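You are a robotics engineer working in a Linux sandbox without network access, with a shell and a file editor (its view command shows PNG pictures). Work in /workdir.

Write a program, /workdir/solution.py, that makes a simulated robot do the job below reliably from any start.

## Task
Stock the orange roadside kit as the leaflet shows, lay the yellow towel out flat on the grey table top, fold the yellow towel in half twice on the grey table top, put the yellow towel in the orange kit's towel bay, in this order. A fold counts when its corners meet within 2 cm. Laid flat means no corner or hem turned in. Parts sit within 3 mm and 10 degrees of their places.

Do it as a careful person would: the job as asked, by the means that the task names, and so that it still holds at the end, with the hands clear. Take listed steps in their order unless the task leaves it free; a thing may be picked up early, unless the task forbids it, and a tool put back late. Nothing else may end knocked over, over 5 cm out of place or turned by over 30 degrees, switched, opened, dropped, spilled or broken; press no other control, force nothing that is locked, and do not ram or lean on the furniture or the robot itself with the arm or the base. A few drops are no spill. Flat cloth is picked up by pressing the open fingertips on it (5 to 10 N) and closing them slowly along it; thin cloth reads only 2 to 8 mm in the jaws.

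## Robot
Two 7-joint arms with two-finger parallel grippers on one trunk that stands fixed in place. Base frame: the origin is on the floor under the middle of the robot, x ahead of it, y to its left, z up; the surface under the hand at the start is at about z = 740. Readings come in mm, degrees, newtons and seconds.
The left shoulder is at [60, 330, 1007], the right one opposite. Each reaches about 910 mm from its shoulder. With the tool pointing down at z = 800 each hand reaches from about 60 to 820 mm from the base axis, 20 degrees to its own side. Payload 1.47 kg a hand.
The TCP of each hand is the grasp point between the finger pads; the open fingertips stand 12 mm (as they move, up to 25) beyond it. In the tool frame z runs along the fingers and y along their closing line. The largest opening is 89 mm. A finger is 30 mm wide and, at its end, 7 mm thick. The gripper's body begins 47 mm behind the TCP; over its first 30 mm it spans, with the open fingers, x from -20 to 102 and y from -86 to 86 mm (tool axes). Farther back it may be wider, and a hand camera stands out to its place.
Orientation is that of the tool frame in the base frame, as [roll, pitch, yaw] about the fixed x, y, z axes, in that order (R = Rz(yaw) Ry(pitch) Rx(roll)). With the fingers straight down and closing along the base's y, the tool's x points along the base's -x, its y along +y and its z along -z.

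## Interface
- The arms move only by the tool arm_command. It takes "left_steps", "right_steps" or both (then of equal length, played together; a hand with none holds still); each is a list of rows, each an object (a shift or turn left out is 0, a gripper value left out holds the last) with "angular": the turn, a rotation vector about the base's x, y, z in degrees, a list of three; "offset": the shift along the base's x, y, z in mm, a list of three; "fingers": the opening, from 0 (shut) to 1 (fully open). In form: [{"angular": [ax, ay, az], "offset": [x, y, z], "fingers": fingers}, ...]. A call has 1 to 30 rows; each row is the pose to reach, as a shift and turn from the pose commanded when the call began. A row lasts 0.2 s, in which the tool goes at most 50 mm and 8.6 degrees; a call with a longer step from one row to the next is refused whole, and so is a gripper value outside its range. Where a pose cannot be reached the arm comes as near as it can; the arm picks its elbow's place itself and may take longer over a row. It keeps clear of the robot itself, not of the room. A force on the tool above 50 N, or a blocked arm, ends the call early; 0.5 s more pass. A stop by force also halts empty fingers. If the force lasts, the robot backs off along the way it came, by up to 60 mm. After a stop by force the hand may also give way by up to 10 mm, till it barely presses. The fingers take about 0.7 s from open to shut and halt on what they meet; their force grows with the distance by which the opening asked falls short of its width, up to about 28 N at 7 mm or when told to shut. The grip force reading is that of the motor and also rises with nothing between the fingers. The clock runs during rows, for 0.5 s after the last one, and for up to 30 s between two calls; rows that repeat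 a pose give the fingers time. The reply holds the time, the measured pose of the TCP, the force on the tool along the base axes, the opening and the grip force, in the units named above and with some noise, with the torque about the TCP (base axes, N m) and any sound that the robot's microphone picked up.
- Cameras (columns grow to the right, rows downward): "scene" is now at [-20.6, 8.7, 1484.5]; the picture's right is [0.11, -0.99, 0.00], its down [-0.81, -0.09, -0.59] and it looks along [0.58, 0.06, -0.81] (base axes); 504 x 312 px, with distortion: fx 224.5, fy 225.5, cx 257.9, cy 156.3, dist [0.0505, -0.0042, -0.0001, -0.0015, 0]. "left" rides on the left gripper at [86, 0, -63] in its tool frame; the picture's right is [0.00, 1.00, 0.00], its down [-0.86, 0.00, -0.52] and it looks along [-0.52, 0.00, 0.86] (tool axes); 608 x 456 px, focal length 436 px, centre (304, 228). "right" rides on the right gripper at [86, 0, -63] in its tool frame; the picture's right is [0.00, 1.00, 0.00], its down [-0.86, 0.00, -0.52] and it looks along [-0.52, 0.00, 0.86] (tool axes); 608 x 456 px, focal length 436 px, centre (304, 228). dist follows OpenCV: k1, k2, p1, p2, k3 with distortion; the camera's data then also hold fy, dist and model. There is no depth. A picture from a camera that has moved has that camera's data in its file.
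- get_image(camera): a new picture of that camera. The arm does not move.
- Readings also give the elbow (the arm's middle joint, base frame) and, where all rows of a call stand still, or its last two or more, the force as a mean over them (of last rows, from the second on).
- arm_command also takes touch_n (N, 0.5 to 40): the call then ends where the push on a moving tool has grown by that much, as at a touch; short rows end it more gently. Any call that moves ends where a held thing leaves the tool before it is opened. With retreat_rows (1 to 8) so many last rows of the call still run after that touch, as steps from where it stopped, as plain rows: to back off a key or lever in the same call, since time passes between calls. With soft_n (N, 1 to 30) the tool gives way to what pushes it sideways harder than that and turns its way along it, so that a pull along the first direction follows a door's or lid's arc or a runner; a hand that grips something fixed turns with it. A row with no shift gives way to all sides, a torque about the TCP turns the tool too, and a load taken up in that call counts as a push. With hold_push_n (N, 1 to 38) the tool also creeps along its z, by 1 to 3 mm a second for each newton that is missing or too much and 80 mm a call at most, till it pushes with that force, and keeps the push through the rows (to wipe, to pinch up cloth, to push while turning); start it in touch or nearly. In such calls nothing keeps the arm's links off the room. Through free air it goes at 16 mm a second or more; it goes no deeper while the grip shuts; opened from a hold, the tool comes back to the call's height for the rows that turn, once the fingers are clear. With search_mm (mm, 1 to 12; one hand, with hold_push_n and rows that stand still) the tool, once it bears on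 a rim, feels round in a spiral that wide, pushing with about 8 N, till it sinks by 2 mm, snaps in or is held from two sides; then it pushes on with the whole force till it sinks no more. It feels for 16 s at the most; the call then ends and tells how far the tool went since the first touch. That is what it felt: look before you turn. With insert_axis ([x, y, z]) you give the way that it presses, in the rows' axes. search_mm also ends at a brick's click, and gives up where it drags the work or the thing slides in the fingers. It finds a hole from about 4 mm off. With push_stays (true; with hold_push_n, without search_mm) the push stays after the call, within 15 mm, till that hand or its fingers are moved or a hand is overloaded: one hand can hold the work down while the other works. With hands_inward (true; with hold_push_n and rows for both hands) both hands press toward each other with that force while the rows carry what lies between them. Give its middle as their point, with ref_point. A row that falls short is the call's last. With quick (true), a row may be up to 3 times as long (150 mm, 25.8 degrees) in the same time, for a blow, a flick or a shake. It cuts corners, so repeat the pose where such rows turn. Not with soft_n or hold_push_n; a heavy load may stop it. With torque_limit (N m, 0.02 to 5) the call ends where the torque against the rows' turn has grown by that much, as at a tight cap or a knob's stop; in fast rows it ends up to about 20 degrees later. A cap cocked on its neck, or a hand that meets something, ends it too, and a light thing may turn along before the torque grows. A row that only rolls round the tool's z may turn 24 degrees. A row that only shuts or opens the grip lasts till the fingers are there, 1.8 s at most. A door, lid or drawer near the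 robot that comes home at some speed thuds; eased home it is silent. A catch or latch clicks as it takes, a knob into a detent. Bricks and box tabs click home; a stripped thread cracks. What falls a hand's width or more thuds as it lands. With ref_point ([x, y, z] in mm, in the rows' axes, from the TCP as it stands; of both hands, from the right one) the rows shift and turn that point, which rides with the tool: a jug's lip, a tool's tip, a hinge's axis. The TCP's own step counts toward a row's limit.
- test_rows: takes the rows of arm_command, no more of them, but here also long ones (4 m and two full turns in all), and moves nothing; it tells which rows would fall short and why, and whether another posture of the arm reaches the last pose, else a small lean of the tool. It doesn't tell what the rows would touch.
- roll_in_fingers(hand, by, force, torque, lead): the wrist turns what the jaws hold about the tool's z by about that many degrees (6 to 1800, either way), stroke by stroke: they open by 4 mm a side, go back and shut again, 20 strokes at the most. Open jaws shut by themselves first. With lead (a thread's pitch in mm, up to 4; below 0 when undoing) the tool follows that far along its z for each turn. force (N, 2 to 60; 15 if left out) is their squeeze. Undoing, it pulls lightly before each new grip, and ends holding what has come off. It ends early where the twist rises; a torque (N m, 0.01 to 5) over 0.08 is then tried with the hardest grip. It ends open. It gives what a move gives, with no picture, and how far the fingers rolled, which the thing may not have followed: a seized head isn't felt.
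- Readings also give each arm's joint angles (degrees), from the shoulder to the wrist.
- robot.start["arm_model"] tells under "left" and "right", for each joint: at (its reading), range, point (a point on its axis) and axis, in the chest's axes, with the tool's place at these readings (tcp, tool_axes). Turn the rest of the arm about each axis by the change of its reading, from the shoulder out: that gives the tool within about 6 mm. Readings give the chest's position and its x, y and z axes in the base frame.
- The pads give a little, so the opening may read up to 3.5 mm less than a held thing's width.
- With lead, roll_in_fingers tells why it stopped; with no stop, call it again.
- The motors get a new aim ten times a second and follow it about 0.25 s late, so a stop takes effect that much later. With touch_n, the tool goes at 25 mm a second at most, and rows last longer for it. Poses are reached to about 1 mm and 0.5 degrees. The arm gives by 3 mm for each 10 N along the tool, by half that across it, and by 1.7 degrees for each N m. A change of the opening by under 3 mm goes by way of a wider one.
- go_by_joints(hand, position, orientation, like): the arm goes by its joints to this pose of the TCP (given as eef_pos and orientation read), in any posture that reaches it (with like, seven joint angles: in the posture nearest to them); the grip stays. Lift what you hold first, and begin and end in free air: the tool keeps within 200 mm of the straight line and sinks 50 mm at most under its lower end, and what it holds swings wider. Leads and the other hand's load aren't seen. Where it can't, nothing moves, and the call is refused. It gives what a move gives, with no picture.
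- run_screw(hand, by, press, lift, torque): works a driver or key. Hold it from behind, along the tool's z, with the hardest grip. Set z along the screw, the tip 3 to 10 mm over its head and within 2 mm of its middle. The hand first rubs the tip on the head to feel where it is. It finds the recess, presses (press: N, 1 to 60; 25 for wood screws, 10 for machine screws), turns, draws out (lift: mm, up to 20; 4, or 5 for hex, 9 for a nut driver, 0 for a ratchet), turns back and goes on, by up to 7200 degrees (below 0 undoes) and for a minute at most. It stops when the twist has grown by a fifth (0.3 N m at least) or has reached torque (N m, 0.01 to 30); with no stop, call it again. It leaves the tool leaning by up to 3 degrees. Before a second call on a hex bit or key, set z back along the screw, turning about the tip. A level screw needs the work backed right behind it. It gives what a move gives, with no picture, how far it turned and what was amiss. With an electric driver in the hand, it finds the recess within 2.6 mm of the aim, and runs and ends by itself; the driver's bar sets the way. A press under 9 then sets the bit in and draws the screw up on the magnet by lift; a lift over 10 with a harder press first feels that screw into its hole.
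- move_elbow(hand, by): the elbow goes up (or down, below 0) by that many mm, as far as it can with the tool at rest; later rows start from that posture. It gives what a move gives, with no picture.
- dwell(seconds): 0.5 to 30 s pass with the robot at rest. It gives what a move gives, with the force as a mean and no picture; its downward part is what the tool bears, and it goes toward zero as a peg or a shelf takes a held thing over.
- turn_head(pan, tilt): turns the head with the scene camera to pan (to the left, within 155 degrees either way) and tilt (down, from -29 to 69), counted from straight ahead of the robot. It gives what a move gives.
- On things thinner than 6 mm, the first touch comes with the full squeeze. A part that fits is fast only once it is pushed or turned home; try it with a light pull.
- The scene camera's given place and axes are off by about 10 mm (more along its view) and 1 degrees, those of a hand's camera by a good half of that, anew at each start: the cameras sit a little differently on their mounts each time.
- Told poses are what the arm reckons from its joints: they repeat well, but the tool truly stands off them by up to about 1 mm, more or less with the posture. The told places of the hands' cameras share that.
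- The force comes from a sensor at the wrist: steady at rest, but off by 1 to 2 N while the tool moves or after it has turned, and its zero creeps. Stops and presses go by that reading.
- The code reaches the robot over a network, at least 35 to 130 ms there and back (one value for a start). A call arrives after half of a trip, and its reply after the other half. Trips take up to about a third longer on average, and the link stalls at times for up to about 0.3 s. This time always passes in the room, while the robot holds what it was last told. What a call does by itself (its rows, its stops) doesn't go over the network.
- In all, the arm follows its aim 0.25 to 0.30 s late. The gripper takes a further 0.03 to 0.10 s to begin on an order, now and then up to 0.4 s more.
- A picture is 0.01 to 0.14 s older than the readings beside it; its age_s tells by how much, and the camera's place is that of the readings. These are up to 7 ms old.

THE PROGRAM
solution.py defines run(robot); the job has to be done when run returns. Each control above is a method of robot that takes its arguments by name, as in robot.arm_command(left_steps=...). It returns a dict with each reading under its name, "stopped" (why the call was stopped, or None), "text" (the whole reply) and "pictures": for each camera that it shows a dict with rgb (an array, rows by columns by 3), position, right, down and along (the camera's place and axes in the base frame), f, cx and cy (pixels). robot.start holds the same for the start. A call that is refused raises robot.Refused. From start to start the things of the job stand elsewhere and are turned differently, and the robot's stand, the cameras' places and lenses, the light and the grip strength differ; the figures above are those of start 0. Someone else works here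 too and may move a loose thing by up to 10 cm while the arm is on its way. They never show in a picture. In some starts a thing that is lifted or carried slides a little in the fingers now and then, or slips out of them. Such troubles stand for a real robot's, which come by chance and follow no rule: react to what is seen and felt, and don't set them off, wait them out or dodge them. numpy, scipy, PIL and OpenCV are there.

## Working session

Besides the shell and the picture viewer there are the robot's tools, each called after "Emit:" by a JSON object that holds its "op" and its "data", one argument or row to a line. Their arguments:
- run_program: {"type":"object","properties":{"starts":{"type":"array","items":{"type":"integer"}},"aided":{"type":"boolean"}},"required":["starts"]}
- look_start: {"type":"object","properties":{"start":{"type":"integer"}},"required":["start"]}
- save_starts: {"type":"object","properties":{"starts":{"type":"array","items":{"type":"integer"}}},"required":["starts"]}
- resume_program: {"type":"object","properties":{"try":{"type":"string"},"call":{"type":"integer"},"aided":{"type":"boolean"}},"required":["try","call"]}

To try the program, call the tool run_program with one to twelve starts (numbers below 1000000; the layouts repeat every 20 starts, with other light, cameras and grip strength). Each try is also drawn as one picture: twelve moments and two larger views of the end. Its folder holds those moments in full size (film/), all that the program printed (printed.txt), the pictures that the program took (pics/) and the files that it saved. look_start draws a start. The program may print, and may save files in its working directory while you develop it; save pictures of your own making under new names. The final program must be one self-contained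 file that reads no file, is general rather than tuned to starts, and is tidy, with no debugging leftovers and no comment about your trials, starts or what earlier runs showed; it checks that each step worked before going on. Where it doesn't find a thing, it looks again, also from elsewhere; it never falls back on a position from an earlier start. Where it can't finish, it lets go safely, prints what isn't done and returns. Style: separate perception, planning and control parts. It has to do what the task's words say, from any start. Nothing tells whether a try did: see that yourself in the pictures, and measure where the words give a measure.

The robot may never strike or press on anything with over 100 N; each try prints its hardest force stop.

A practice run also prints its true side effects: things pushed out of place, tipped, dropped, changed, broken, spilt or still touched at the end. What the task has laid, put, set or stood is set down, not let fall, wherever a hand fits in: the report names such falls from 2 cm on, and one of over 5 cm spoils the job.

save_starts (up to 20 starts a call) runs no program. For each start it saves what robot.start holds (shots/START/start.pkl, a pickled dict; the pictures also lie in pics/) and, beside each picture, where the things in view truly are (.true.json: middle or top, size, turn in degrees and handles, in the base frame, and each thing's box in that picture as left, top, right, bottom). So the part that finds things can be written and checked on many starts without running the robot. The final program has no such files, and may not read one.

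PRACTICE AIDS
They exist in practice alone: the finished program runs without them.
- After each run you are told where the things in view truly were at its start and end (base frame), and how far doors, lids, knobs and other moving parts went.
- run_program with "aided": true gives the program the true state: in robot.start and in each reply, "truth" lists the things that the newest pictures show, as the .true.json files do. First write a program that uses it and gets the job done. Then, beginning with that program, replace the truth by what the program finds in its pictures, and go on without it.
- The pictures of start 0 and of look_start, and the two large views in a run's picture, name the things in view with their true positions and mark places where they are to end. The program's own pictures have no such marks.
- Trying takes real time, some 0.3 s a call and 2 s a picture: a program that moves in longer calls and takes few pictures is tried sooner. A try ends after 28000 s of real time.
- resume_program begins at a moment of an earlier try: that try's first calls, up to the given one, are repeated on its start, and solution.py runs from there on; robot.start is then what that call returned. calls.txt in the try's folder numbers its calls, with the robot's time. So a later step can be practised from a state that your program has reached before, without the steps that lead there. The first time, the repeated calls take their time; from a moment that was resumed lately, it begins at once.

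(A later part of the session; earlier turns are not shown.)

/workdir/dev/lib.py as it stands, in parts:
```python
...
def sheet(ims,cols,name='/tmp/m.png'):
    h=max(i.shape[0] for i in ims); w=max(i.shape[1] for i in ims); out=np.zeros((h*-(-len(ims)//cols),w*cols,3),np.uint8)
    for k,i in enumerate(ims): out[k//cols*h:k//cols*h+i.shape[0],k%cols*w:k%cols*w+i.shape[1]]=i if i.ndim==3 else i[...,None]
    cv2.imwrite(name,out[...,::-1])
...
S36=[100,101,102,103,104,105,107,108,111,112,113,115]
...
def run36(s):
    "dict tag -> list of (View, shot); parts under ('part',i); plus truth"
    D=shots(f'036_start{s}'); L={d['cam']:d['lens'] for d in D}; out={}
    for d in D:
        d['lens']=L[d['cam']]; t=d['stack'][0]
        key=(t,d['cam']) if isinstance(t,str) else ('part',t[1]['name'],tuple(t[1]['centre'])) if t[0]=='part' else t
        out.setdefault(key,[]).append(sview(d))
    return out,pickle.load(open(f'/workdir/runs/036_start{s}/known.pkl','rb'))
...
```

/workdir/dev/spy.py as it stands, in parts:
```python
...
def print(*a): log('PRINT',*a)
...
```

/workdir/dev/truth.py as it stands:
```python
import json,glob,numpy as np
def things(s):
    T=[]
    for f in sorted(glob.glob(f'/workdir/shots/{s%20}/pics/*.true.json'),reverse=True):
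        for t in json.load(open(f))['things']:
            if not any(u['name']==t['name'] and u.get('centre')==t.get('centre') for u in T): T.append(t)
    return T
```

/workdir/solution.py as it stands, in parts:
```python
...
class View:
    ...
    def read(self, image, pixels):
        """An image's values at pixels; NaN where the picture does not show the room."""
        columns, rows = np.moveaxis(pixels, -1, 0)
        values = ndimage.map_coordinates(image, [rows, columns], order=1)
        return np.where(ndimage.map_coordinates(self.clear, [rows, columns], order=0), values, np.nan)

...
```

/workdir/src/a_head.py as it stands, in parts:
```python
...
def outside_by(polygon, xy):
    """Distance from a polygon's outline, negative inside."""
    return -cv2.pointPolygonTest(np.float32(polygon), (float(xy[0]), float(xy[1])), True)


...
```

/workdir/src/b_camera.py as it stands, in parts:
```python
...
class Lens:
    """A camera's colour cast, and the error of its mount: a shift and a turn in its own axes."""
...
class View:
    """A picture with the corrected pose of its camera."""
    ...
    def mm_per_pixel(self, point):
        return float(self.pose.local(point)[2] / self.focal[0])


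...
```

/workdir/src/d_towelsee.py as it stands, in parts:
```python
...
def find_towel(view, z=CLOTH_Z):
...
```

View /tmp/m.png

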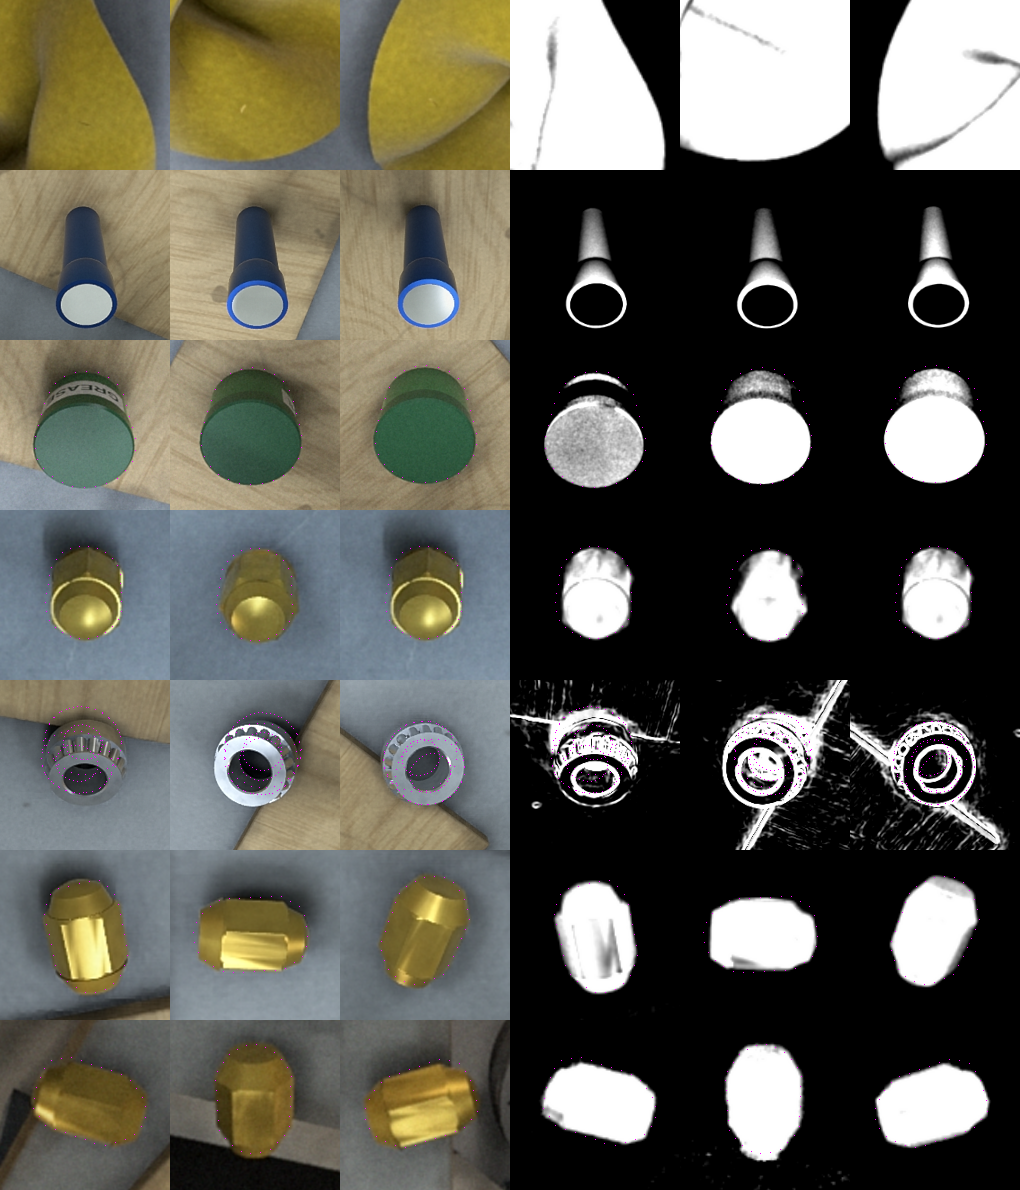

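```bash
cd /workdir; cat > /tmp/t.py <<'E'
exec(open('/workdir/dev/lib.py').read())
exec(open('/workdir/dev/truth.py').read())
ims=[]
for s in range(20):
    st=pickle.load(open(f'shots/{s}/start.pkl','rb')); T=things(s); tw=next(t for t in T if 'towel' in t['name'] and 'bay' not in t['name']); best=None
    vs=[View(p,Lens(p),c!='scene') for c,p in st['pictures'].items()]
    if s+100 in S36: V=run36(s+100)[0]; vs=V['leaf','left']+V['survey','right'][-1:]+V['scene','scene']+vs
    c=[(sh.whole,-v.mm_per_pixel(tw['centre']),i,sh) for i,v in enumerate(vs) if (sh:=find_towel(v))]
    w,r,i,sh=max(c); P=[t for t in T if any(n in t['name'] for n in('pot','tape','bearing','bottle','nut','penlight'))]
    print(s,w,round(-r,1),len(P),[(t['name'].split()[-1],round(d)) for t in P if (d:=outside_by(sh.outline,t['centre']))<55])
    if s==1: ims=[v.rgb for v in vs[:3]]
sheet(ims,3)
E
python3 /tmp/t.py
```

```text
0 True 3.5 8 []
1 True 0.9 8 [('bottle', 53), ('nut', -10)]
2 True 1.0 8 [('bottle', 27)]
3 True 1.0 8 []
4 True 1.0 8 [('nut', 48)]
5 True 3.8 8 [('bearing', 32)]
6 True 4.3 8 []
7 True 4.5 8 []
8 True 1.1 8 []
9 True 0.8 8 []
10 True 4.7 8 []
11 True 1.0 8 [('nut', 27), ('nut', 49)]
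12 True 3.6 8 []
13 True 1.0 8 [('nut', 55)]
14 True 3.8 8 [('bearing', 32)]
15 True 1.0 8 []
16 True 4.2 8 []
17 True 0.9 8 []
18 True 0.9 8 []
19 True 3.7 8 [('pot', 14)]
```

View /tmp/m.png

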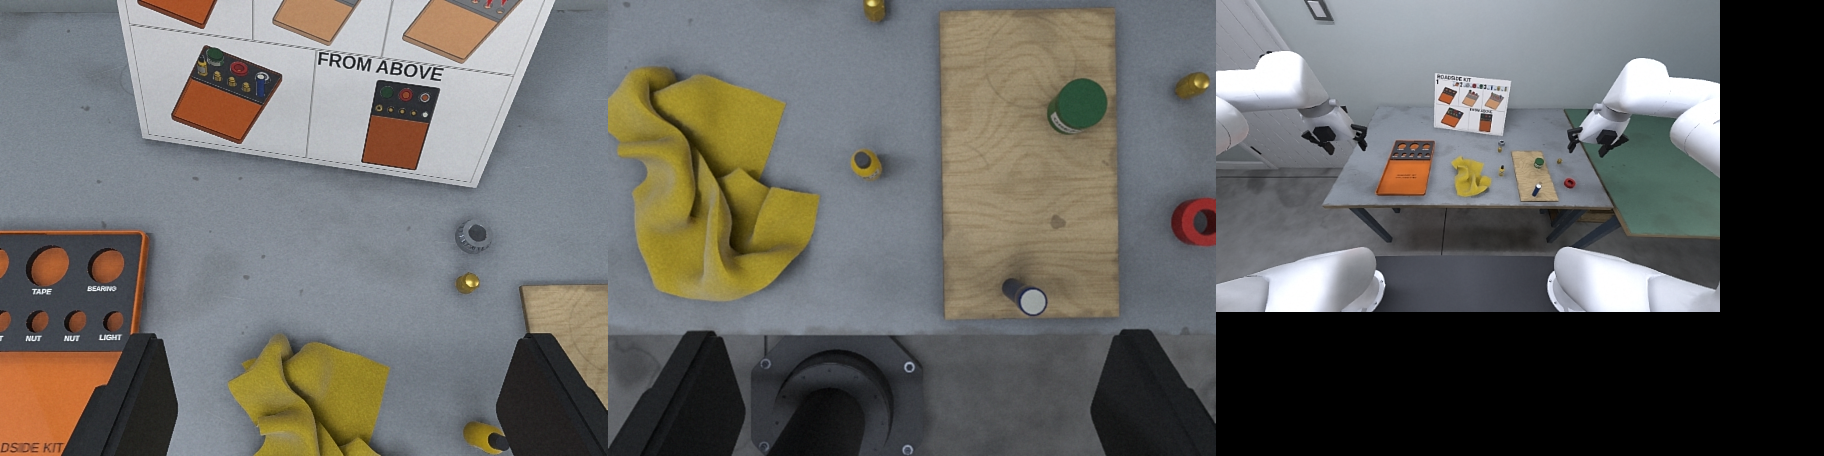

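```bash
cd /workdir && ls src dev && wc -l src/*.py && cat src/a_head.py src/b_camera.py src/c1_scene.py
```

```text
dev:
av.py
base0.py
c1.py
cal004.pkl
cl.py
ct.py
e1.py
e2.py
e3.py
e4.py
e5.py
e6.py
e7.py
e8.py
e9.py
ed.py
exp.py
ga.py
gv.py
lg.sh
lib.py
mk.sh
mkexp.sh
mont.py
pv.py
r10.py
rs.py
spy.py
st.py
tmpconst.py
tp.py
truth.py
tv.py

src:
a_head.py
b_camera.py
c1_scene.py
c2_parts.py
d_towelsee.py
e_reach.py
f0_bench.py
f2_towelplan.py
g_rig.py
i_towel.py
  133 src/a_head.py
  211 src/b_camera.py
  116 src/c1_scene.py
  133 src/c2_parts.py
  206 src/d_towelsee.py
   90 src/e_reach.py
   70 src/f0_bench.py
  176 src/f2_towelplan.py
  188 src/g_rig.py
  208 src/i_towel.py
 1531 total
"""Stock the roadside kit, then spread, fold and stow the towel.

The file has four parts: geometry, perception (pictures to poses), planning
(poses to hand poses, no robot calls) and control (robot calls and the job).
Lengths are in mm, angles in degrees, forces in N, all in the base frame.
"""
import functools
import itertools
import math
from dataclasses import dataclass, field, replace

import cv2
import numpy as np
from scipy import ndimage, optimize
from scipy.spatial.transform import Rotation

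TABLE_Z = 740.0
HANDS = ("left", "right")
UP = np.array([0.0, 0.0, 1.0])


# =============================================================================
# Geometry
# =============================================================================

def norm(v):
    return float(np.linalg.norm(v))


def unit(v):
    v = np.asarray(v, float)
    return v / max(norm(v), 1e-9)


def wrap(angle, period=360.0):
    return (angle + period / 2) % period - period / 2


def heading(v):
    return math.degrees(math.atan2(v[1], v[0]))


def along(angle):
    return np.array([math.cos(math.radians(angle)), math.sin(math.radians(angle))])


def across(v):
    return np.array([-v[1], v[0]])


def at_height(xy, z):
    return np.array([xy[0], xy[1], z], float)


def angle_between(a, b):
    return math.degrees(math.acos(np.clip(unit(a) @ unit(b), -1, 1)))


def turn(rotvec):
    return Rotation.from_rotvec(np.array(rotvec, float), degrees=True).as_matrix()


def rotvec_of(matrix):
    return Rotation.from_matrix(matrix).as_rotvec(degrees=True)


def turn_onto(a, b):
    """The shortest rotation that takes direction a to direction b."""
    axis = np.cross(a, b)
    if norm(axis) < 1e-9:
        axis = np.cross(a, [1.0, 0.3, 0.1])
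    return turn(unit(axis) * angle_between(a, b))


@dataclass(frozen=True)
class Box:
    """A level rectangle, and the frame that it spans."""
    centre: np.ndarray
    yaw: float
    size: np.ndarray = (0.0, 0.0)

    @property
    def axes(self):
        return np.array([along(self.yaw), along(self.yaw + 90)])

    @property
    def corners(self):
        return self.apply(np.array([(-1, -1), (1, -1), (1, 1), (-1, 1)]) * self.size / 2)

    def apply(self, points):
        return np.asarray(points, float) @ self.axes + self.centre

    def local(self, points):
        return (np.asarray(points, float)[..., :2] - self.centre) @ self.axes.T


def grid_over(box, step):
    ticks = [np.linspace(-side / 2, side / 2, 2 * round(side / step / 2) + 1) for side in box.size]
    return box.apply(list(itertools.product(*ticks)))


def outside_by(polygon, xy):
    """Distance from a polygon's outline, negative inside."""
    return -cv2.pointPolygonTest(np.float32(polygon), (float(xy[0]), float(xy[1])), True)


@dataclass(frozen=True)
class Pose:
    p: np.ndarray
    R: np.ndarray

    def shifted(self, offset):
        return Pose(self.p + offset, self.R)

    def raised(self, z):
        return Pose(at_height(self.p, z), self.R)

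    def apply(self, points):
        return np.asarray(points, float) @ self.R.T + self.p

    def local(self, points):
        return (np.asarray(points, float) - self.p) @ self.R


def tool_axes(yaw, tilt=0.0):
    """Fingers down with the camera on the side `yaw`; `tilt` swings the fingers to that side."""
    return turn([0, 0, yaw]) @ turn([0, -tilt, 0]) @ np.diag([1.0, -1.0, -1.0])


def tool_yaw(R):
    return math.degrees(math.atan2(R[0, 1], -R[1, 1]))


# =============================================================================
# Perception: cameras
# =============================================================================

def ramp(values, low, high):
    return np.clip((values - low) / (high - low), 0, 1)


SHADES = {
    "gold": lambda v: ramp(v.yellow - v.red, 0.16, 0.46) * ramp(v.red, -0.15, 0.0),
    "red": lambda v: ramp(v.red - v.yellow, 0.22, 0.6),
    "green": lambda v: ramp(-v.red, 0.06, 0.26) * ramp(v.yellow - v.red, 0.1, 0.3),
    "blue": lambda v: ramp(-v.yellow - v.red, 0.2, 0.7) * ramp(-v.yellow, 0.05, 0.2),
    "orange": lambda v: ramp(v.red, 0.2, 0.5) * ramp(v.yellow, 0.0, 0.25),
    "warm": lambda v: ramp((v.rgb[..., 0] * np.exp(-v.grey[0]) - v.rgb[..., 1]) * ramp(v.yellow - v.red, 0.4, 0.2), 0, 60),
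    "wood": lambda v: ramp(v.red + v.yellow, 0.1, 0.32) * ramp(v.red + v.yellow, 0.9, 0.65),
    "light": lambda v: 4 * v.light,
    "busy": lambda v: (ramp(ndimage.gaussian_gradient_magnitude(v.light, 1.0), 0.015, 0.04)
                       * ramp(np.hypot(v.red, v.yellow), 0.5, 0.3)),
}


def log_colours(rgb):
    """Log brightness, and the tint as log(R/G) and log(G/B)."""
    logs = np.log(cv2.GaussianBlur(np.float32(rgb), (0, 0), 0.7) + 8)
    return logs.mean(axis=2), logs[..., :2] - logs[..., 1:]


def prevailing_grey(light, tint, guess, tolerance):
    grey = (light > 4) & (np.abs(tint - guess) < tolerance).all(axis=2)
    return np.median(tint[grey], axis=0) if grey.mean() > 0.1 else np.float32(guess)


class Lens:
    """A camera's colour cast, and the error of its mount: a shift and a turn in its own axes."""

    def __init__(self, picture):
        self.grey = prevailing_grey(*log_colours(picture["rgb"]), (-0.05, -0.08), (0.35, 0.22))
        self.error = np.zeros(6)


class View:
    """A picture with the corrected pose of its camera."""

    def __init__(self, picture, lens, on_hand=True):
        self.rgb = np.ascontiguousarray(picture["rgb"], np.uint8)
        self.told = Pose(np.array(picture["position"], float), Rotation.from_matrix(
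            np.column_stack([picture[k] for k in ("right", "down", "along")])).as_matrix())
        self.focal = np.array([picture["f"], picture.get("fy", picture["f"])], float)
        self.centre = np.array([picture["cx"], picture["cy"]], float)
        self.radial = np.array(picture.get("dist", (0.0, 0.0)), float)[:2]
        self.clear = self._not_fingers() if on_hand else np.ones(self.rgb.shape[:2], bool)
        self.correct(lens.error)
        self.light, tint = log_colours(self.rgb)
        self.grey = prevailing_grey(self.light, tint, lens.grey, 0.11)
        self.red, self.yellow = cv2.split(tint - self.grey)
        self._shades = {}

    def correct(self, error):
        self.pose = Pose(self.told.apply(error[:3]), self.told.R @ turn(error[3:]))

    def _not_fingers(self):
        """Everything but the dark open fingers in the picture's lower corners."""
        rows, cols = self.rgb.shape[:2]
        dark = cv2.GaussianBlur(self.rgb, (0, 0), 1.5).max(axis=2) < 75
        dark[:int(0.62 * rows)] = False
        dark[:, int(0.3 * cols):int(0.7 * cols)] = False
        labels, _ = ndimage.label(dark)
        fingers = np.isin(labels, np.setdiff1d(labels[-1], 0))
        return cv2.dilate(np.uint8(fingers), np.ones((11, 11), np.uint8)) == 0

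    def shade(self, name, pixels, blur=1.0):
        """How much of a named shade the pixels have; NaN where the picture does not show the room."""
        if (name, blur) not in self._shades:
            image = cv2.GaussianBlur(np.float32(SHADES[name](self)), (0, 0), blur)
            self._shades[name, blur] = np.where(self.clear, image, np.nan)
        return cv2.remap(self._shades[name, blur], np.array(pixels, np.float32, ndmin=3), None, cv2.INTER_LINEAR,
                         borderValue=math.nan).reshape(np.shape(pixels)[:-1])

    def _bulge(self, xy):
        r2 = np.minimum((xy ** 2).sum(axis=-1, keepdims=True), 4.0)
        return 1 + self.radial[0] * r2 + self.radial[1] * r2 ** 2

    def project(self, points):
        local = self.pose.local(points)
        xy = local[..., :2] / np.maximum(local[..., 2:], 1.0)
        return xy * self._bulge(xy) * self.focal + self.centre

    def rays(self, pixels):
        bent = (np.asarray(pixels, float) - self.centre) / self.focal
        xy = bent
        for _ in range(5 if self.radial.any() else 0):
            xy = bent / self._bulge(xy)
        rays = np.concatenate([xy, np.ones_like(xy[..., :1])], axis=-1) @ self.pose.R.T
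        return rays / np.linalg.norm(rays, axis=-1, keepdims=True)

    def on_plane(self, pixels, z):
        rays = self.rays(pixels)
        return self.pose.p + rays * (z - self.pose.p[2]) / np.minimum(rays[..., 2:], -0.02)

    def shows(self, points, margin=4):
        u, v = np.rint(np.moveaxis(self.project(points), -1, 0)).astype(int)
        rows, cols = self.clear.shape
        inside = (u >= margin) & (u < cols - margin) & (v >= margin) & (v < rows - margin)
        return inside & self.clear[np.clip(v, 0, rows - 1), np.clip(u, 0, cols - 1)]

    def mm_per_pixel(self, point):
        return float(self.pose.local(point)[2] / self.focal[0])


class Plan:
    """A level grid onto which pictures are resampled; columns run along x, rows along y."""

    def __init__(self, centre, half, z, step=1.0):
        self.origin = np.array(centre[:2], float) - half
        self.step, self.z = step, z
        ticks = np.arange(0, 2 * half, step)
        x, y = np.meshgrid(ticks + self.origin[0], ticks + self.origin[1])
        self.points = np.dstack([x, y, np.full_like(x, z)])

    def sample(self, view, image):
        return cv2.remap(image, np.float32(view.project(self.points)), None, cv2.INTER_LINEAR)

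    def seen(self, view):
        return view.shows(self.points, 2)

    def to_world(self, cells):
        return np.asarray(cells, float) * self.step + self.origin

    def to_cells(self, xy):
        return (np.asarray(xy, float)[..., :2] - self.origin) / self.step

    def polygon(self, outline):
        mask = np.zeros(self.points.shape[:2], np.uint8)
        return cv2.fillPoly(mask, [np.int32(np.rint(self.to_cells(outline)))], 1) > 0


def peak_offset(before, peak, after):
    """Where a parabola through three samples has its top, from the middle one."""
    return 0.5 * (before - after) / np.minimum(before - 2 * peak + after, -1e-9)


def track_marks(views, centre, z, reach):
    """Pixels of marks on a level surface in each view: marks x views x 2, NaN where unseen."""
    plan, half = Plan(centre, 300, z, 0.8), 12
    images, usable = [], []
    for view in views:
        image = np.log(plan.sample(view, np.float32(view.rgb)) + 20)
        images.append(cv2.GaussianBlur(image, (0, 0), 1.3) - cv2.GaussianBlur(image, (0, 0), 7))
        usable.append(cv2.erode(np.uint8(plan.seen(view)), np.ones((41, 41), np.uint8)))
    span = half + int(reach / plan.step)
    shared = np.zeros_like(usable[0])
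    shared[span:-span, span:-span] = (sum(usable) >= 3)[span:-span, span:-span]
    tracks = []
    for source, source_usable in zip(images, usable):
        marks = cv2.goodFeaturesToTrack(source[..., 0].copy(), 60, 0.002, 14, mask=shared & source_usable, blockSize=9)
        for u, v in ([] if marks is None else np.int32(marks[:, 0]).tolist()):
            patch = source[v - half:v + half + 1, u - half:u + half + 1]
            track = np.full((len(views), 2), np.nan)
            for k, view in enumerate(views):
                score = cv2.matchTemplate(images[k][v - span:v + span + 1, u - span:u + span + 1], patch,
                                          cv2.TM_CCOEFF_NORMED)
                j, i = np.unravel_index(score.argmax(), score.shape)
                if usable[k][v, u] and score[j, i] > 0.8 and 0 < min(i, j) and max(i, j) < len(score) - 1:
                    cell = (u + i + half - span + peak_offset(*score[j, i - 1:i + 2]),
                            v + j + half - span + peak_offset(*score[j - 1:j + 2, i]))
                    track[k] = view.project(at_height(plan.to_world(cell), z))
            if np.isfinite(track[:, 0]).sum() >= 3:
                tracks.append(track)
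                cv2.circle(shared, (u, v), 10, 0, -1)
    return np.array(tracks).reshape(-1, len(views), 2)


def triangulate(views, tracks):
    """The points that the tracks show, and their pixel errors in each view."""
    seen = np.isfinite(tracks[..., 0])
    pixels = np.nan_to_num(tracks)
    normal, right_side = 0.0, 0.0
    for k, view in enumerate(views):
        rays = view.rays(pixels[:, k])
        off_ray = (np.eye(3) - rays[:, :, None] * rays[:, None, :]) * seen[:, k, None, None]
        normal, right_side = normal + off_ray, right_side + off_ray @ view.pose.p
    points = np.linalg.solve(normal + 1e-9 * np.eye(3), right_side[..., None])[..., 0]
    errors = np.stack([view.project(points) for view in views], axis=1) - pixels
    return points, errors * seen[..., None]


def calibrate(lens, views, centre, z):
    """Fit the mount error so that the views agree on a textured surface at height z."""
    def misfit(error):
        for view in views:
            view.correct(error)
        points, errors = triangulate(views, tracks)
        return np.r_[errors.ravel(), 0.4 * (points[:, 2] - z), error[:3] / 20, error[3:] / 2]

    error = lens.error
    for reach, scales in ((28, (3.0, 1.0)), (8, (1.0, 0.5))):
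        tracks = track_marks(views, centre, z, reach)
        if len(tracks) < 12:
            return False
        for scale in scales:
            error = optimize.least_squares(misfit, error, loss="cauchy", f_scale=scale).x
        misfit(error)
    points, errors = triangulate(views, tracks)
    agreeing = (np.abs(errors).max(axis=(1, 2)) < 1.5) & (np.abs(points[:, 2] - z) < 5)
    if agreeing.sum() < 12:
        return False
    lens.error = error
    return True


# =============================================================================
# Perception: the tray, the board and the leaflet
# =============================================================================

BAY_Z, BOARD_Z, FOAM_Z, RIM_Z = TABLE_Z + np.array([4.0, 9.0, 15.0, 20.0])
TRAY_SIZE, BAY_SIZE, BOARD_SIZE = np.array([(336.0, 216.0), (196.0, 204.0), (300.0, 170.0)])
BAY_MIDDLE, FOAM_MIDDLE = np.array([(-65.0, 0.0), (100.0, 0.0)])
LEAFLET_SIZE, LEAFLET_SLOPE = np.array([305.0, 420.0]), 60.0
LEAFLET_PICTURES = (((194, 174), (159, 189), (146, 116), (182, 101)), ((88, 141), (33, 167), (15, 80), (70, 54)),
                    ((77, -69), (16, -69), (16, -135), (77, -135)))


@dataclass(frozen=True)
class Hole:
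    """A pocket in the tray's foam: the part that belongs there, and its place in the tray's frame."""
    name: str
    place: tuple
    radius: float


# In the leaflet's order: the three large parts, then the five small ones.
HOLES = (Hole("bearing", (128, -66), 20.5), Hole("tape roll", (128, 0), 24), Hole("grease pot", (128, 66), 22),
         Hole("wheel nut", (66, -42), 12), Hole("wheel nut", (66, -1), 12), Hole("wheel nut", (66, 40), 12),
         Hole("paste bottle", (66, 82), 13), Hole("penlight", (66, -83), 11))


@dataclass(frozen=True)
class Pattern:
    """Points on the borders of a thing's patches of one colour, each with a neighbour just inside the patch."""
    shade: str
    pairs: np.ndarray
    depth: float = 0.0


def resample(outline, step=2.0, count=None):
    closed = np.vstack([outline, outline[:1]])
    run = np.r_[0, np.cumsum(np.linalg.norm(np.diff(closed, axis=0), axis=1))]
    ticks = np.linspace(0, run[-1], count or max(int(run[-1] / step), 4), endpoint=False)
    return np.column_stack([np.interp(ticks, run, closed[:, k]) for k in (0, 1)])


def inward_normals(outline):
    """For an outline that runs counterclockwise."""
    normals = across((np.roll(outline, -1, axis=0) - np.roll(outline, 1, axis=0)).T).T
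    return normals / (np.linalg.norm(normals, axis=1, keepdims=True) + 1e-9)


def circle(radius, count=32):
    angles = np.linspace(0, 2 * math.pi, count, endpoint=False)
    return radius * np.column_stack([np.cos(angles), np.sin(angles)])


def border(polygon, step, z, slope=0.0):
    points = resample(np.array(polygon, float), step)
    x, y = np.array([points, points + inward_normals(points)]).T
    return np.array([x * along(slope)[0], y, z + x * along(slope)[1]]).T


TRAY_RIM = Pattern("orange", np.hstack([border(Box(np.zeros(2), 0, TRAY_SIZE).corners, 14, RIM_Z),
                                        border(Box(FOAM_MIDDLE, 0, np.array([128.0, 206.0])).corners[::-1], 14, FOAM_Z)]))
TRAY_HOLES = Pattern("warm", np.hstack([border(circle(hole.radius) + hole.place, 3, FOAM_Z) for hole in HOLES]),
                     FOAM_Z - BAY_Z)
BOARD = Pattern("wood", border(Box(np.zeros(2), 0, BOARD_SIZE).corners, 10, BOARD_Z))
LEAFLET = Pattern("orange", np.hstack([border(picture, 8, TABLE_Z + 2, LEAFLET_SLOPE) for picture in LEAFLET_PICTURES]))


def contrast(view, shade, pixels, inward, blur):
    """How much more of a shade lies just inside border pixels than just outside; NaN where that is unseen."""
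    step = 1.5 * blur * inward
    return view.shade(shade, pixels + step, blur) - view.shade(shade, pixels - step, blur)


def support(contrasts):
    """The mean contrast along borders, of which the unseen stretches count a little against it."""
    seen = np.isfinite(contrasts).mean(axis=-1)
    return np.nan_to_num(contrasts).mean(axis=-1) / (0.8 * seen + 0.2)


def climb(score, start, steps):
    """The local top of a score, and its height."""
    simplex = np.vstack([np.zeros(len(steps)), np.eye(len(steps))])
    top = optimize.minimize(lambda x: -score(start + x * steps), simplex[0], method="Nelder-Mead",
                            options={"initial_simplex": simplex, "xatol": 0.05, "fatol": 1e-3, "maxfev": 250})
    return start + top.x * steps, -top.fun


def pattern_support(pattern, views, centres, yaw, blur):
    """How well the views show a pattern at one or many centres."""
    shifts = np.insert(np.asarray(centres, float), 2, 0.0, axis=-1)[..., None, :]
    contrasts = []
    for view in views:
        pixels, inside = (view.project(points @ turn(UP * yaw).T + shifts) for points in pattern.pairs)
        inward = (inside - pixels) / (np.linalg.norm(inside - pixels, axis=-1, keepdims=True) + 1e-9)
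        if pattern.depth:
            sunk = view.project(pattern.pairs[0] @ turn(UP * yaw).T + shifts - UP * pattern.depth)
            pixels = np.where(((sunk - pixels) * inward).sum(axis=-1, keepdims=True) > 0, sunk, pixels)
        contrasts.append(contrast(view, pattern.shade, pixels, inward, blur))
    return support(np.concatenate(contrasts, axis=-1))


def find_pattern(pattern, views, guess, reach, swing, least=0.15):
    """The pattern's box within `reach` mm and `swing` degrees of a guess, or None."""
    step = min(reach / 4, 14.0)
    blur = float(np.clip(round(0.6 * step / max(view.mm_per_pixel(at_height(guess.centre, TABLE_Z)) for view in views)), 2, 8))
    centres = grid_over(Box(guess.centre, 0, np.full(2, 2.0 * reach)), step)
    yaws = guess.yaw + np.linspace(-swing, swing, 2 * math.ceil(swing / 6) + 1)
    scores = np.array([pattern_support(pattern, views, centres, yaw, blur) for yaw in yaws])
    row, column = np.unravel_index(scores.argmax(), scores.shape)
    place = np.r_[centres[column], yaws[row]]
    for blur, steps in ((blur, (step / 2, step / 2, 2.0)), (1.0, (1.0, 1.0, 0.5))):
        place, score = climb(lambda x: pattern_support(pattern, views, x[:2], x[2], blur), place, np.array(steps))
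    LAST[:] = [score]
    return Box(place[:2], place[2], guess.size) if score > least else None


LAST = []
```

```bash
cd /workdir && cat src/c2_parts.py src/e_reach.py src/f0_bench.py
```

```text
# =============================================================================
# Perception: the parts
# =============================================================================

@dataclass(frozen=True)
class Kind:
    """A round part: convex pieces as a shade with (height, radius) rings, and where the fingertips take it."""
    height: float
    pieces: tuple
    width: float
    grip_height: float

    @property
    def rings(self):
        return np.array([ring for _, *rings in self.pieces for ring in rings], float)


KINDS = {
    "paste bottle": Kind(68, (("gold", (0, 12), (46, 12), (52, 7.5)), ("light", (53, 7), (68, 6))), 24, 26),
    "penlight": Kind(76, (("blue", (0, 10), (56, 10)), ("blue", (59, 11.5), (76, 11.5)), ("light", (76, 9.8))), 23, 44),
    "grease pot": Kind(37, (("green", (0, 21), (28, 22), (37, 22)),), 44, 15),
    "tape roll": Kind(19, (("red", (0, 23), (19, 23)), ("light", (0, 12.5)), ("light", (19, 12.5))), 46, 6),
    "wheel nut": Kind(31, (("gold", (0, 7.5), (5, 10.5), (22, 10.5), (27, 7.5), (30, 4), (31, 0.5)),), 19, 8),
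    "bearing": Kind(20, (("light", (0, 19.5), (4, 19.5), (20, 17)), ("light", (20, 17)), ("light", (20, 10)),
                         ("light", (0, 19.5)), ("light", (0, 10))), 37, 5),
}


@dataclass(frozen=True, eq=False)
class Part:
    """A part with its middle, the direction from its foot to its top, and how well the pictures show it."""
    name: str
    centre: np.ndarray
    axis: np.ndarray
    score: float = 0.0

    @property
    def kind(self):
        return KINDS[self.name]

    @property
    def tilt(self):
        return angle_between(self.axis, UP)

    @property
    def frame(self):
        """Its origin is the middle of the foot, its z the axis, and its y is level."""
        return Pose(self.centre - self.axis * self.kind.height / 2,
                    turn(UP * heading(self.axis)) @ turn([0, self.tilt, 0]))

    def surface(self):
        return self.frame.apply(surface_of(self.kind))


@functools.cache
def ring_points(rings, count=24):
    return np.vstack([np.insert(circle(radius, count), 2, height, axis=1) for height, radius in rings])


@functools.cache
def surface_of(kind):
    radius = kind.rings[:, 1].max()
    return ring_points(tuple((height, radius) for height in np.linspace(0, kind.height, int(kind.height / 8) + 2)), 16)


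def resting_height(kind, axis):
    """How high a part's middle is over the lowest of its points."""
    heights, radii = kind.rings.T
    return (radii * math.hypot(*axis[:2]) - (heights - kind.height / 2) * axis[2]).max()


def part_support(part, views, blur, shifts=np.zeros(3)):
    """How well the views show a part's outlines, at its place or at many places near it."""
    frame, contrasts = part.frame, []
    for view in views:
        moved = (view.project(part.centre + shifts) - view.project(part.centre))[..., None, :]
        for shade, *rings in part.kind.pieces:
            if len(rings) == 1 and (frame.local(view.pose.p)[2] > rings[0][0]) != (rings[0][0] > 0):
                continue
            hull = cv2.convexHull(np.float32(view.project(frame.apply(ring_points(tuple(rings))))))[:, 0]
            outline = resample(hull, count=40 if len(rings) > 1 else 20)
            values = contrast(view, shade, outline + moved, inward_normals(outline), blur)
            contrasts.append(np.tanh(np.abs(values)) * 0.8 if shade == "light" else values)
    return support(np.concatenate(contrasts, axis=-1))


def refine(part, views, blurs=(2.0, 1.0), upright=False):
    """The nearby pose that fits the views best; an `upright` part is only shifted."""
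    def varied(x):
        return replace(part, centre=part.centre + x[:3], axis=UP if upright else unit(part.frame.R @ [x[3], x[4], 1]))

    for blur in blurs:
        steps = blur * np.array([0.8, 0.8, 0.8, 0.06, 0.06][:3 if upright else 5])
        best, score = climb(lambda x: part_support(varied(x), views, blur) - 1e-4 * x[2] ** 2, 0 * steps, steps)
        part = replace(varied(best), score=float(score))
    return part


def rough_fits(name, views, places, floor):
    """For each way that a part can rest, its best place among some that lie close together."""
    lying = [at_height(along(way), 0) for way in range(0, 360, 20)]
    for axis, doubt in zip([UP, -UP] + lying, [0.0, 0.05] + [0.02] * len(lying)):
        centres = np.column_stack([places, floor(places) + resting_height(KINDS[name], axis)])
        middle = Part(name, centres.mean(axis=0), axis)
        scores = part_support(middle, views, 2.0, centres - middle.centre)
        yield Part(name, centres[scores.argmax()], axis, scores.max() - doubt)


def likely_places(name, views, places, floor):
    """Those of the places at which the views have the part's colour, or for a grey part some sharp shading."""
    kind = KINDS[name]
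    points = np.column_stack([places, floor(places) + min(kind.height / 2, 16)])
    shade = kind.pieces[0][0].replace("light", "busy")
    values = np.array([view.shade(shade, view.project(points), round(8 / view.mm_per_pixel(points.mean(axis=0))))
                       for view in views])
    return places[np.nansum(values, axis=0) > 0.2 * np.isfinite(values).sum(axis=0)]


def fit_part(name, views, near, floor, reach=30.0):
    """The part that the views show within reach of a place, or None."""
    views = [view for view in views if view.shows(at_height(near, TABLE_Z), -int(reach))]
    places = grid_over(Box(np.asarray(near)[:2], 0, np.full(2, 2 * reach)), 3)
    places = likely_places(name, views, places, floor) if len(views) > 1 else ()
    if not len(places):
        return None
    fits = sorted(rough_fits(name, views, places, floor), key=lambda part: -part.score)
    fits = [refine(part, views) for part in fits[:3] if part.score > max(fits[0].score - 0.08, 0.2)]
    if not fits:
        return None
    part = max(fits, key=lambda part: part.score - 0.02 * part.tilt / 90)
    return refine(part, views, (1.0,), upright=True) if part.tilt < 7 else part


# =============================================================================
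# Planning: reach
# =============================================================================

FULL_OPENING = 89.0
SIDE = {"left": 1.0, "right": -1.0}
OTHER = {"left": "right", "right": "left"}
SHOULDER = {hand: np.array([60.0, 330.0 * side, 1007.0]) for hand, side in SIDE.items()}
UPPER_ARM, FOREARM, FOREARM_DROOP = 297.7, 351.2, 12.75
WRIST_BEHIND, WRIST_ASIDE = 247.0, 76.0
CAMERA_PLACE = np.array([86.0, 0.0, -63.0])
CAMERA_SIGHT = unit([-0.517, 0.0, 0.856])


def tip_length(opening):
    """How far the fingertips stand beyond the TCP."""
    return float(np.interp(opening, (0, 34, 52, 70, 85, 89), (25.6, 25.0, 23.0, 19.2, 13.7, 12.0)))


def azimuth(hand, p):
    return heading(np.asarray(p)[:2] - SHOULDER[hand][:2])


@dataclass
class Posture:
    """An elbow-up arm: how much farther it could stretch, and how far its wrist is bent."""
    elbow: np.ndarray
    wrist: np.ndarray
    slack: float
    bend: float

    @property
    def span(self):
        return UPPER_ARM + FOREARM - self.slack


def posture(hand, pose):
    shoulder, pointing = SHOULDER[hand], pose.R[:, 2]
    flange = pose.p - WRIST_BEHIND * pointing
    outward = at_height(along(azimuth(hand, flange)), 0)
    aside = natural = unit(np.cross(pointing, np.cross(UP, outward)))
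    for _ in range(4):
        wrist = flange - WRIST_ASIDE * aside
        span = norm(wrist - shoulder)
        cosine = (span ** 2 + FOREARM ** 2 - UPPER_ARM ** 2) / (2 * span * FOREARM)
        slope = math.degrees(math.asin((wrist - shoulder)[2] / span) - math.acos(np.clip(cosine, -1, 1)))
        outward = at_height(along(azimuth(hand, wrist)), 0)
        forearm = along(slope - FOREARM_DROOP) @ [outward, UP]
        sideways = forearm - pointing * (forearm @ pointing)
        way = 1.0 if sideways @ natural > -0.3 * norm(sideways) else -1.0
        aside = unit(way * sideways + 0.1 * natural)
    elbow = wrist - FOREARM * (along(slope) @ [outward, UP])
    return Posture(elbow, wrist, UPPER_ARM + FOREARM - span, way * angle_between(forearm, pointing))


def easy_joints(hand, pose):
    """Rough joint angles of the elbow-up posture for a pose."""
    arm = posture(hand, pose)
    swing = azimuth(hand, arm.wrist)
    upper = arm.elbow - SHOULDER[hand]
    lean = math.degrees(math.atan2(upper[:2] @ along(swing), upper[2]))
    return [-SIDE[hand] * swing, lean - 10, 0.0, angle_between(upper, arm.wrist - arm.elbow) + 23, 0.0,
            arm.bend, SIDE[hand] * wrap(tool_yaw(pose.R) - swing)]


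def leaned(hand, pose, slack=25.0):
    """The pose with the fingers swung outward just as far as the arm's length asks."""
    axis = np.cross(at_height(along(azimuth(hand, pose.p)), 0), UP)
    for lean in range(0, 65, 4):
        trial = Pose(pose.p, turn(axis * lean) @ pose.R)
        if posture(hand, trial).slack > slack:
            break
    return trial


def viewing(point, yaw, tilt, distance):
    """The tool pose whose camera has the point in the middle of its picture."""
    axes = tool_axes(yaw, tilt)
    return Pose(np.asarray(point, float) - axes @ (CAMERA_SIGHT * distance + CAMERA_PLACE), axes)


def wrist_roll(hand, xy, yaw):
    return wrap(yaw - azimuth(hand, xy))


def footprint(xy, yaw):
    """The outline of a hand with its camera, seen from above."""
    return np.float32(Box(xy, yaw).apply([(-62, -88), (60, -88), (125, -45), (125, 45), (60, 88), (-62, 88)]))


# =============================================================================
# Planning: room for the hands
# =============================================================================

HEAP_HEIGHT = 56.0


def hand_boxes(opening):
    """The hand as boxes in the tool frame, each by its lowest and its highest corner."""
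    tip, half = tip_length(opening), opening / 2
    finger = [((-15, half, tip - 18), (15, half + 7, tip)), ((-15, half, tip - 42), (15, half + 15, tip - 18)),
              ((-18, half, -47), (18, half + 28, tip - 42))]
    mirrored = [((x0, -y1, z0), (x1, -y0, z1)) for (x0, y0, z0), (x1, y1, z1) in finger]
    links = 57 + opening / 3
    body = [((-20, -links, -92), (20, links, tip - 62)), ((-62, -57, -170), (55, 57, -77)),
            ((55, -22, -77), (102, 22, -47)), ((55, -22, -108), (120, 22, -60)), ((-55, -55, -310), (55, 55, -170))]
    return np.array(finger + mirrored + body, float)


def way_between(hand, start, goal):
    """Poses along a straight move, with the wrist rolling the way round that it will take."""
    rolls = [wrist_roll(hand, pose.p, tool_yaw(pose.R)) + azimuth(hand, pose.p) for pose in (start, goal)]
    yaw = rolls[1] - rolls[0]
    lean = rotvec_of(turn(-UP * yaw) @ goal.R @ start.R.T)
    count = int(max(norm(goal.p - start.p) / 20, abs(yaw) / 12, 1))
    return [Pose(start.p + (goal.p - start.p) * t, turn(UP * yaw * t) @ turn(lean * t) @ start.R)
            for t in np.linspace(0, 1, count + 1)]


@dataclass
class Bench:
    """What stands where on the table."""
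    tray: Box
    board: Box
    leaflet: Box
    heap: np.ndarray = None
    parts: list = field(default_factory=list)

    @property
    def bay(self):
        return Box(self.tray.apply(BAY_MIDDLE), self.tray.yaw, BAY_SIZE)

    def floor(self, points):
        height = np.full(np.shape(points)[:-1], TABLE_Z)
        inner = replace(self.tray, size=TRAY_SIZE - 14)
        for box, z in ((self.board, BOARD_Z), (self.tray, RIM_Z), (inner, FOAM_Z), (self.bay, BAY_Z)):
            height = np.where((np.abs(box.local(points)) < box.size / 2 + 1).all(axis=-1), z, height)
        return height

    def obstacles(self, but=None):
        """Points on everything that stands up from the floor."""
        face = grid_over(Box(np.array([LEAFLET_SIZE[0] / 2, 0]), 0, LEAFLET_SIZE), 22)
        run, rise = np.outer(along(LEAFLET_SLOPE), face[:, 0])
        leaflet = np.column_stack([self.leaflet.apply(np.column_stack([run, face[:, 1]])), TABLE_Z + rise])
        edges = leaflet[np.abs(face[:, 1]) > LEAFLET_SIZE[1] / 2 - 1]
        flanks = [edges - np.outer(edges[:, 2] - TABLE_Z, UP) * share for share in (0.25, 0.5, 0.75, 1.0)]
        return np.vstack([leaflet, *flanks, *(part.surface() for part in self.parts if part is not but)])

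    def clearance(self, pose, opening, obstacles=None):
        """The hand's distance from the nearest obstacle."""
        points = pose.local(self.obstacles() if obstacles is None else obstacles)[:, None]
        boxes = hand_boxes(opening)
        return math.sqrt((np.maximum(np.maximum(boxes[:, 0] - points, points - boxes[:, 1]), 0) ** 2).sum(axis=2).min())

    def headroom(self, pose, opening):
        """The hand's height above the floor."""
        corners = pose.apply([corner for box in hand_boxes(opening) for corner in itertools.product(*box.T)])
        return float((corners[:, 2] - self.floor(corners)).min())
```

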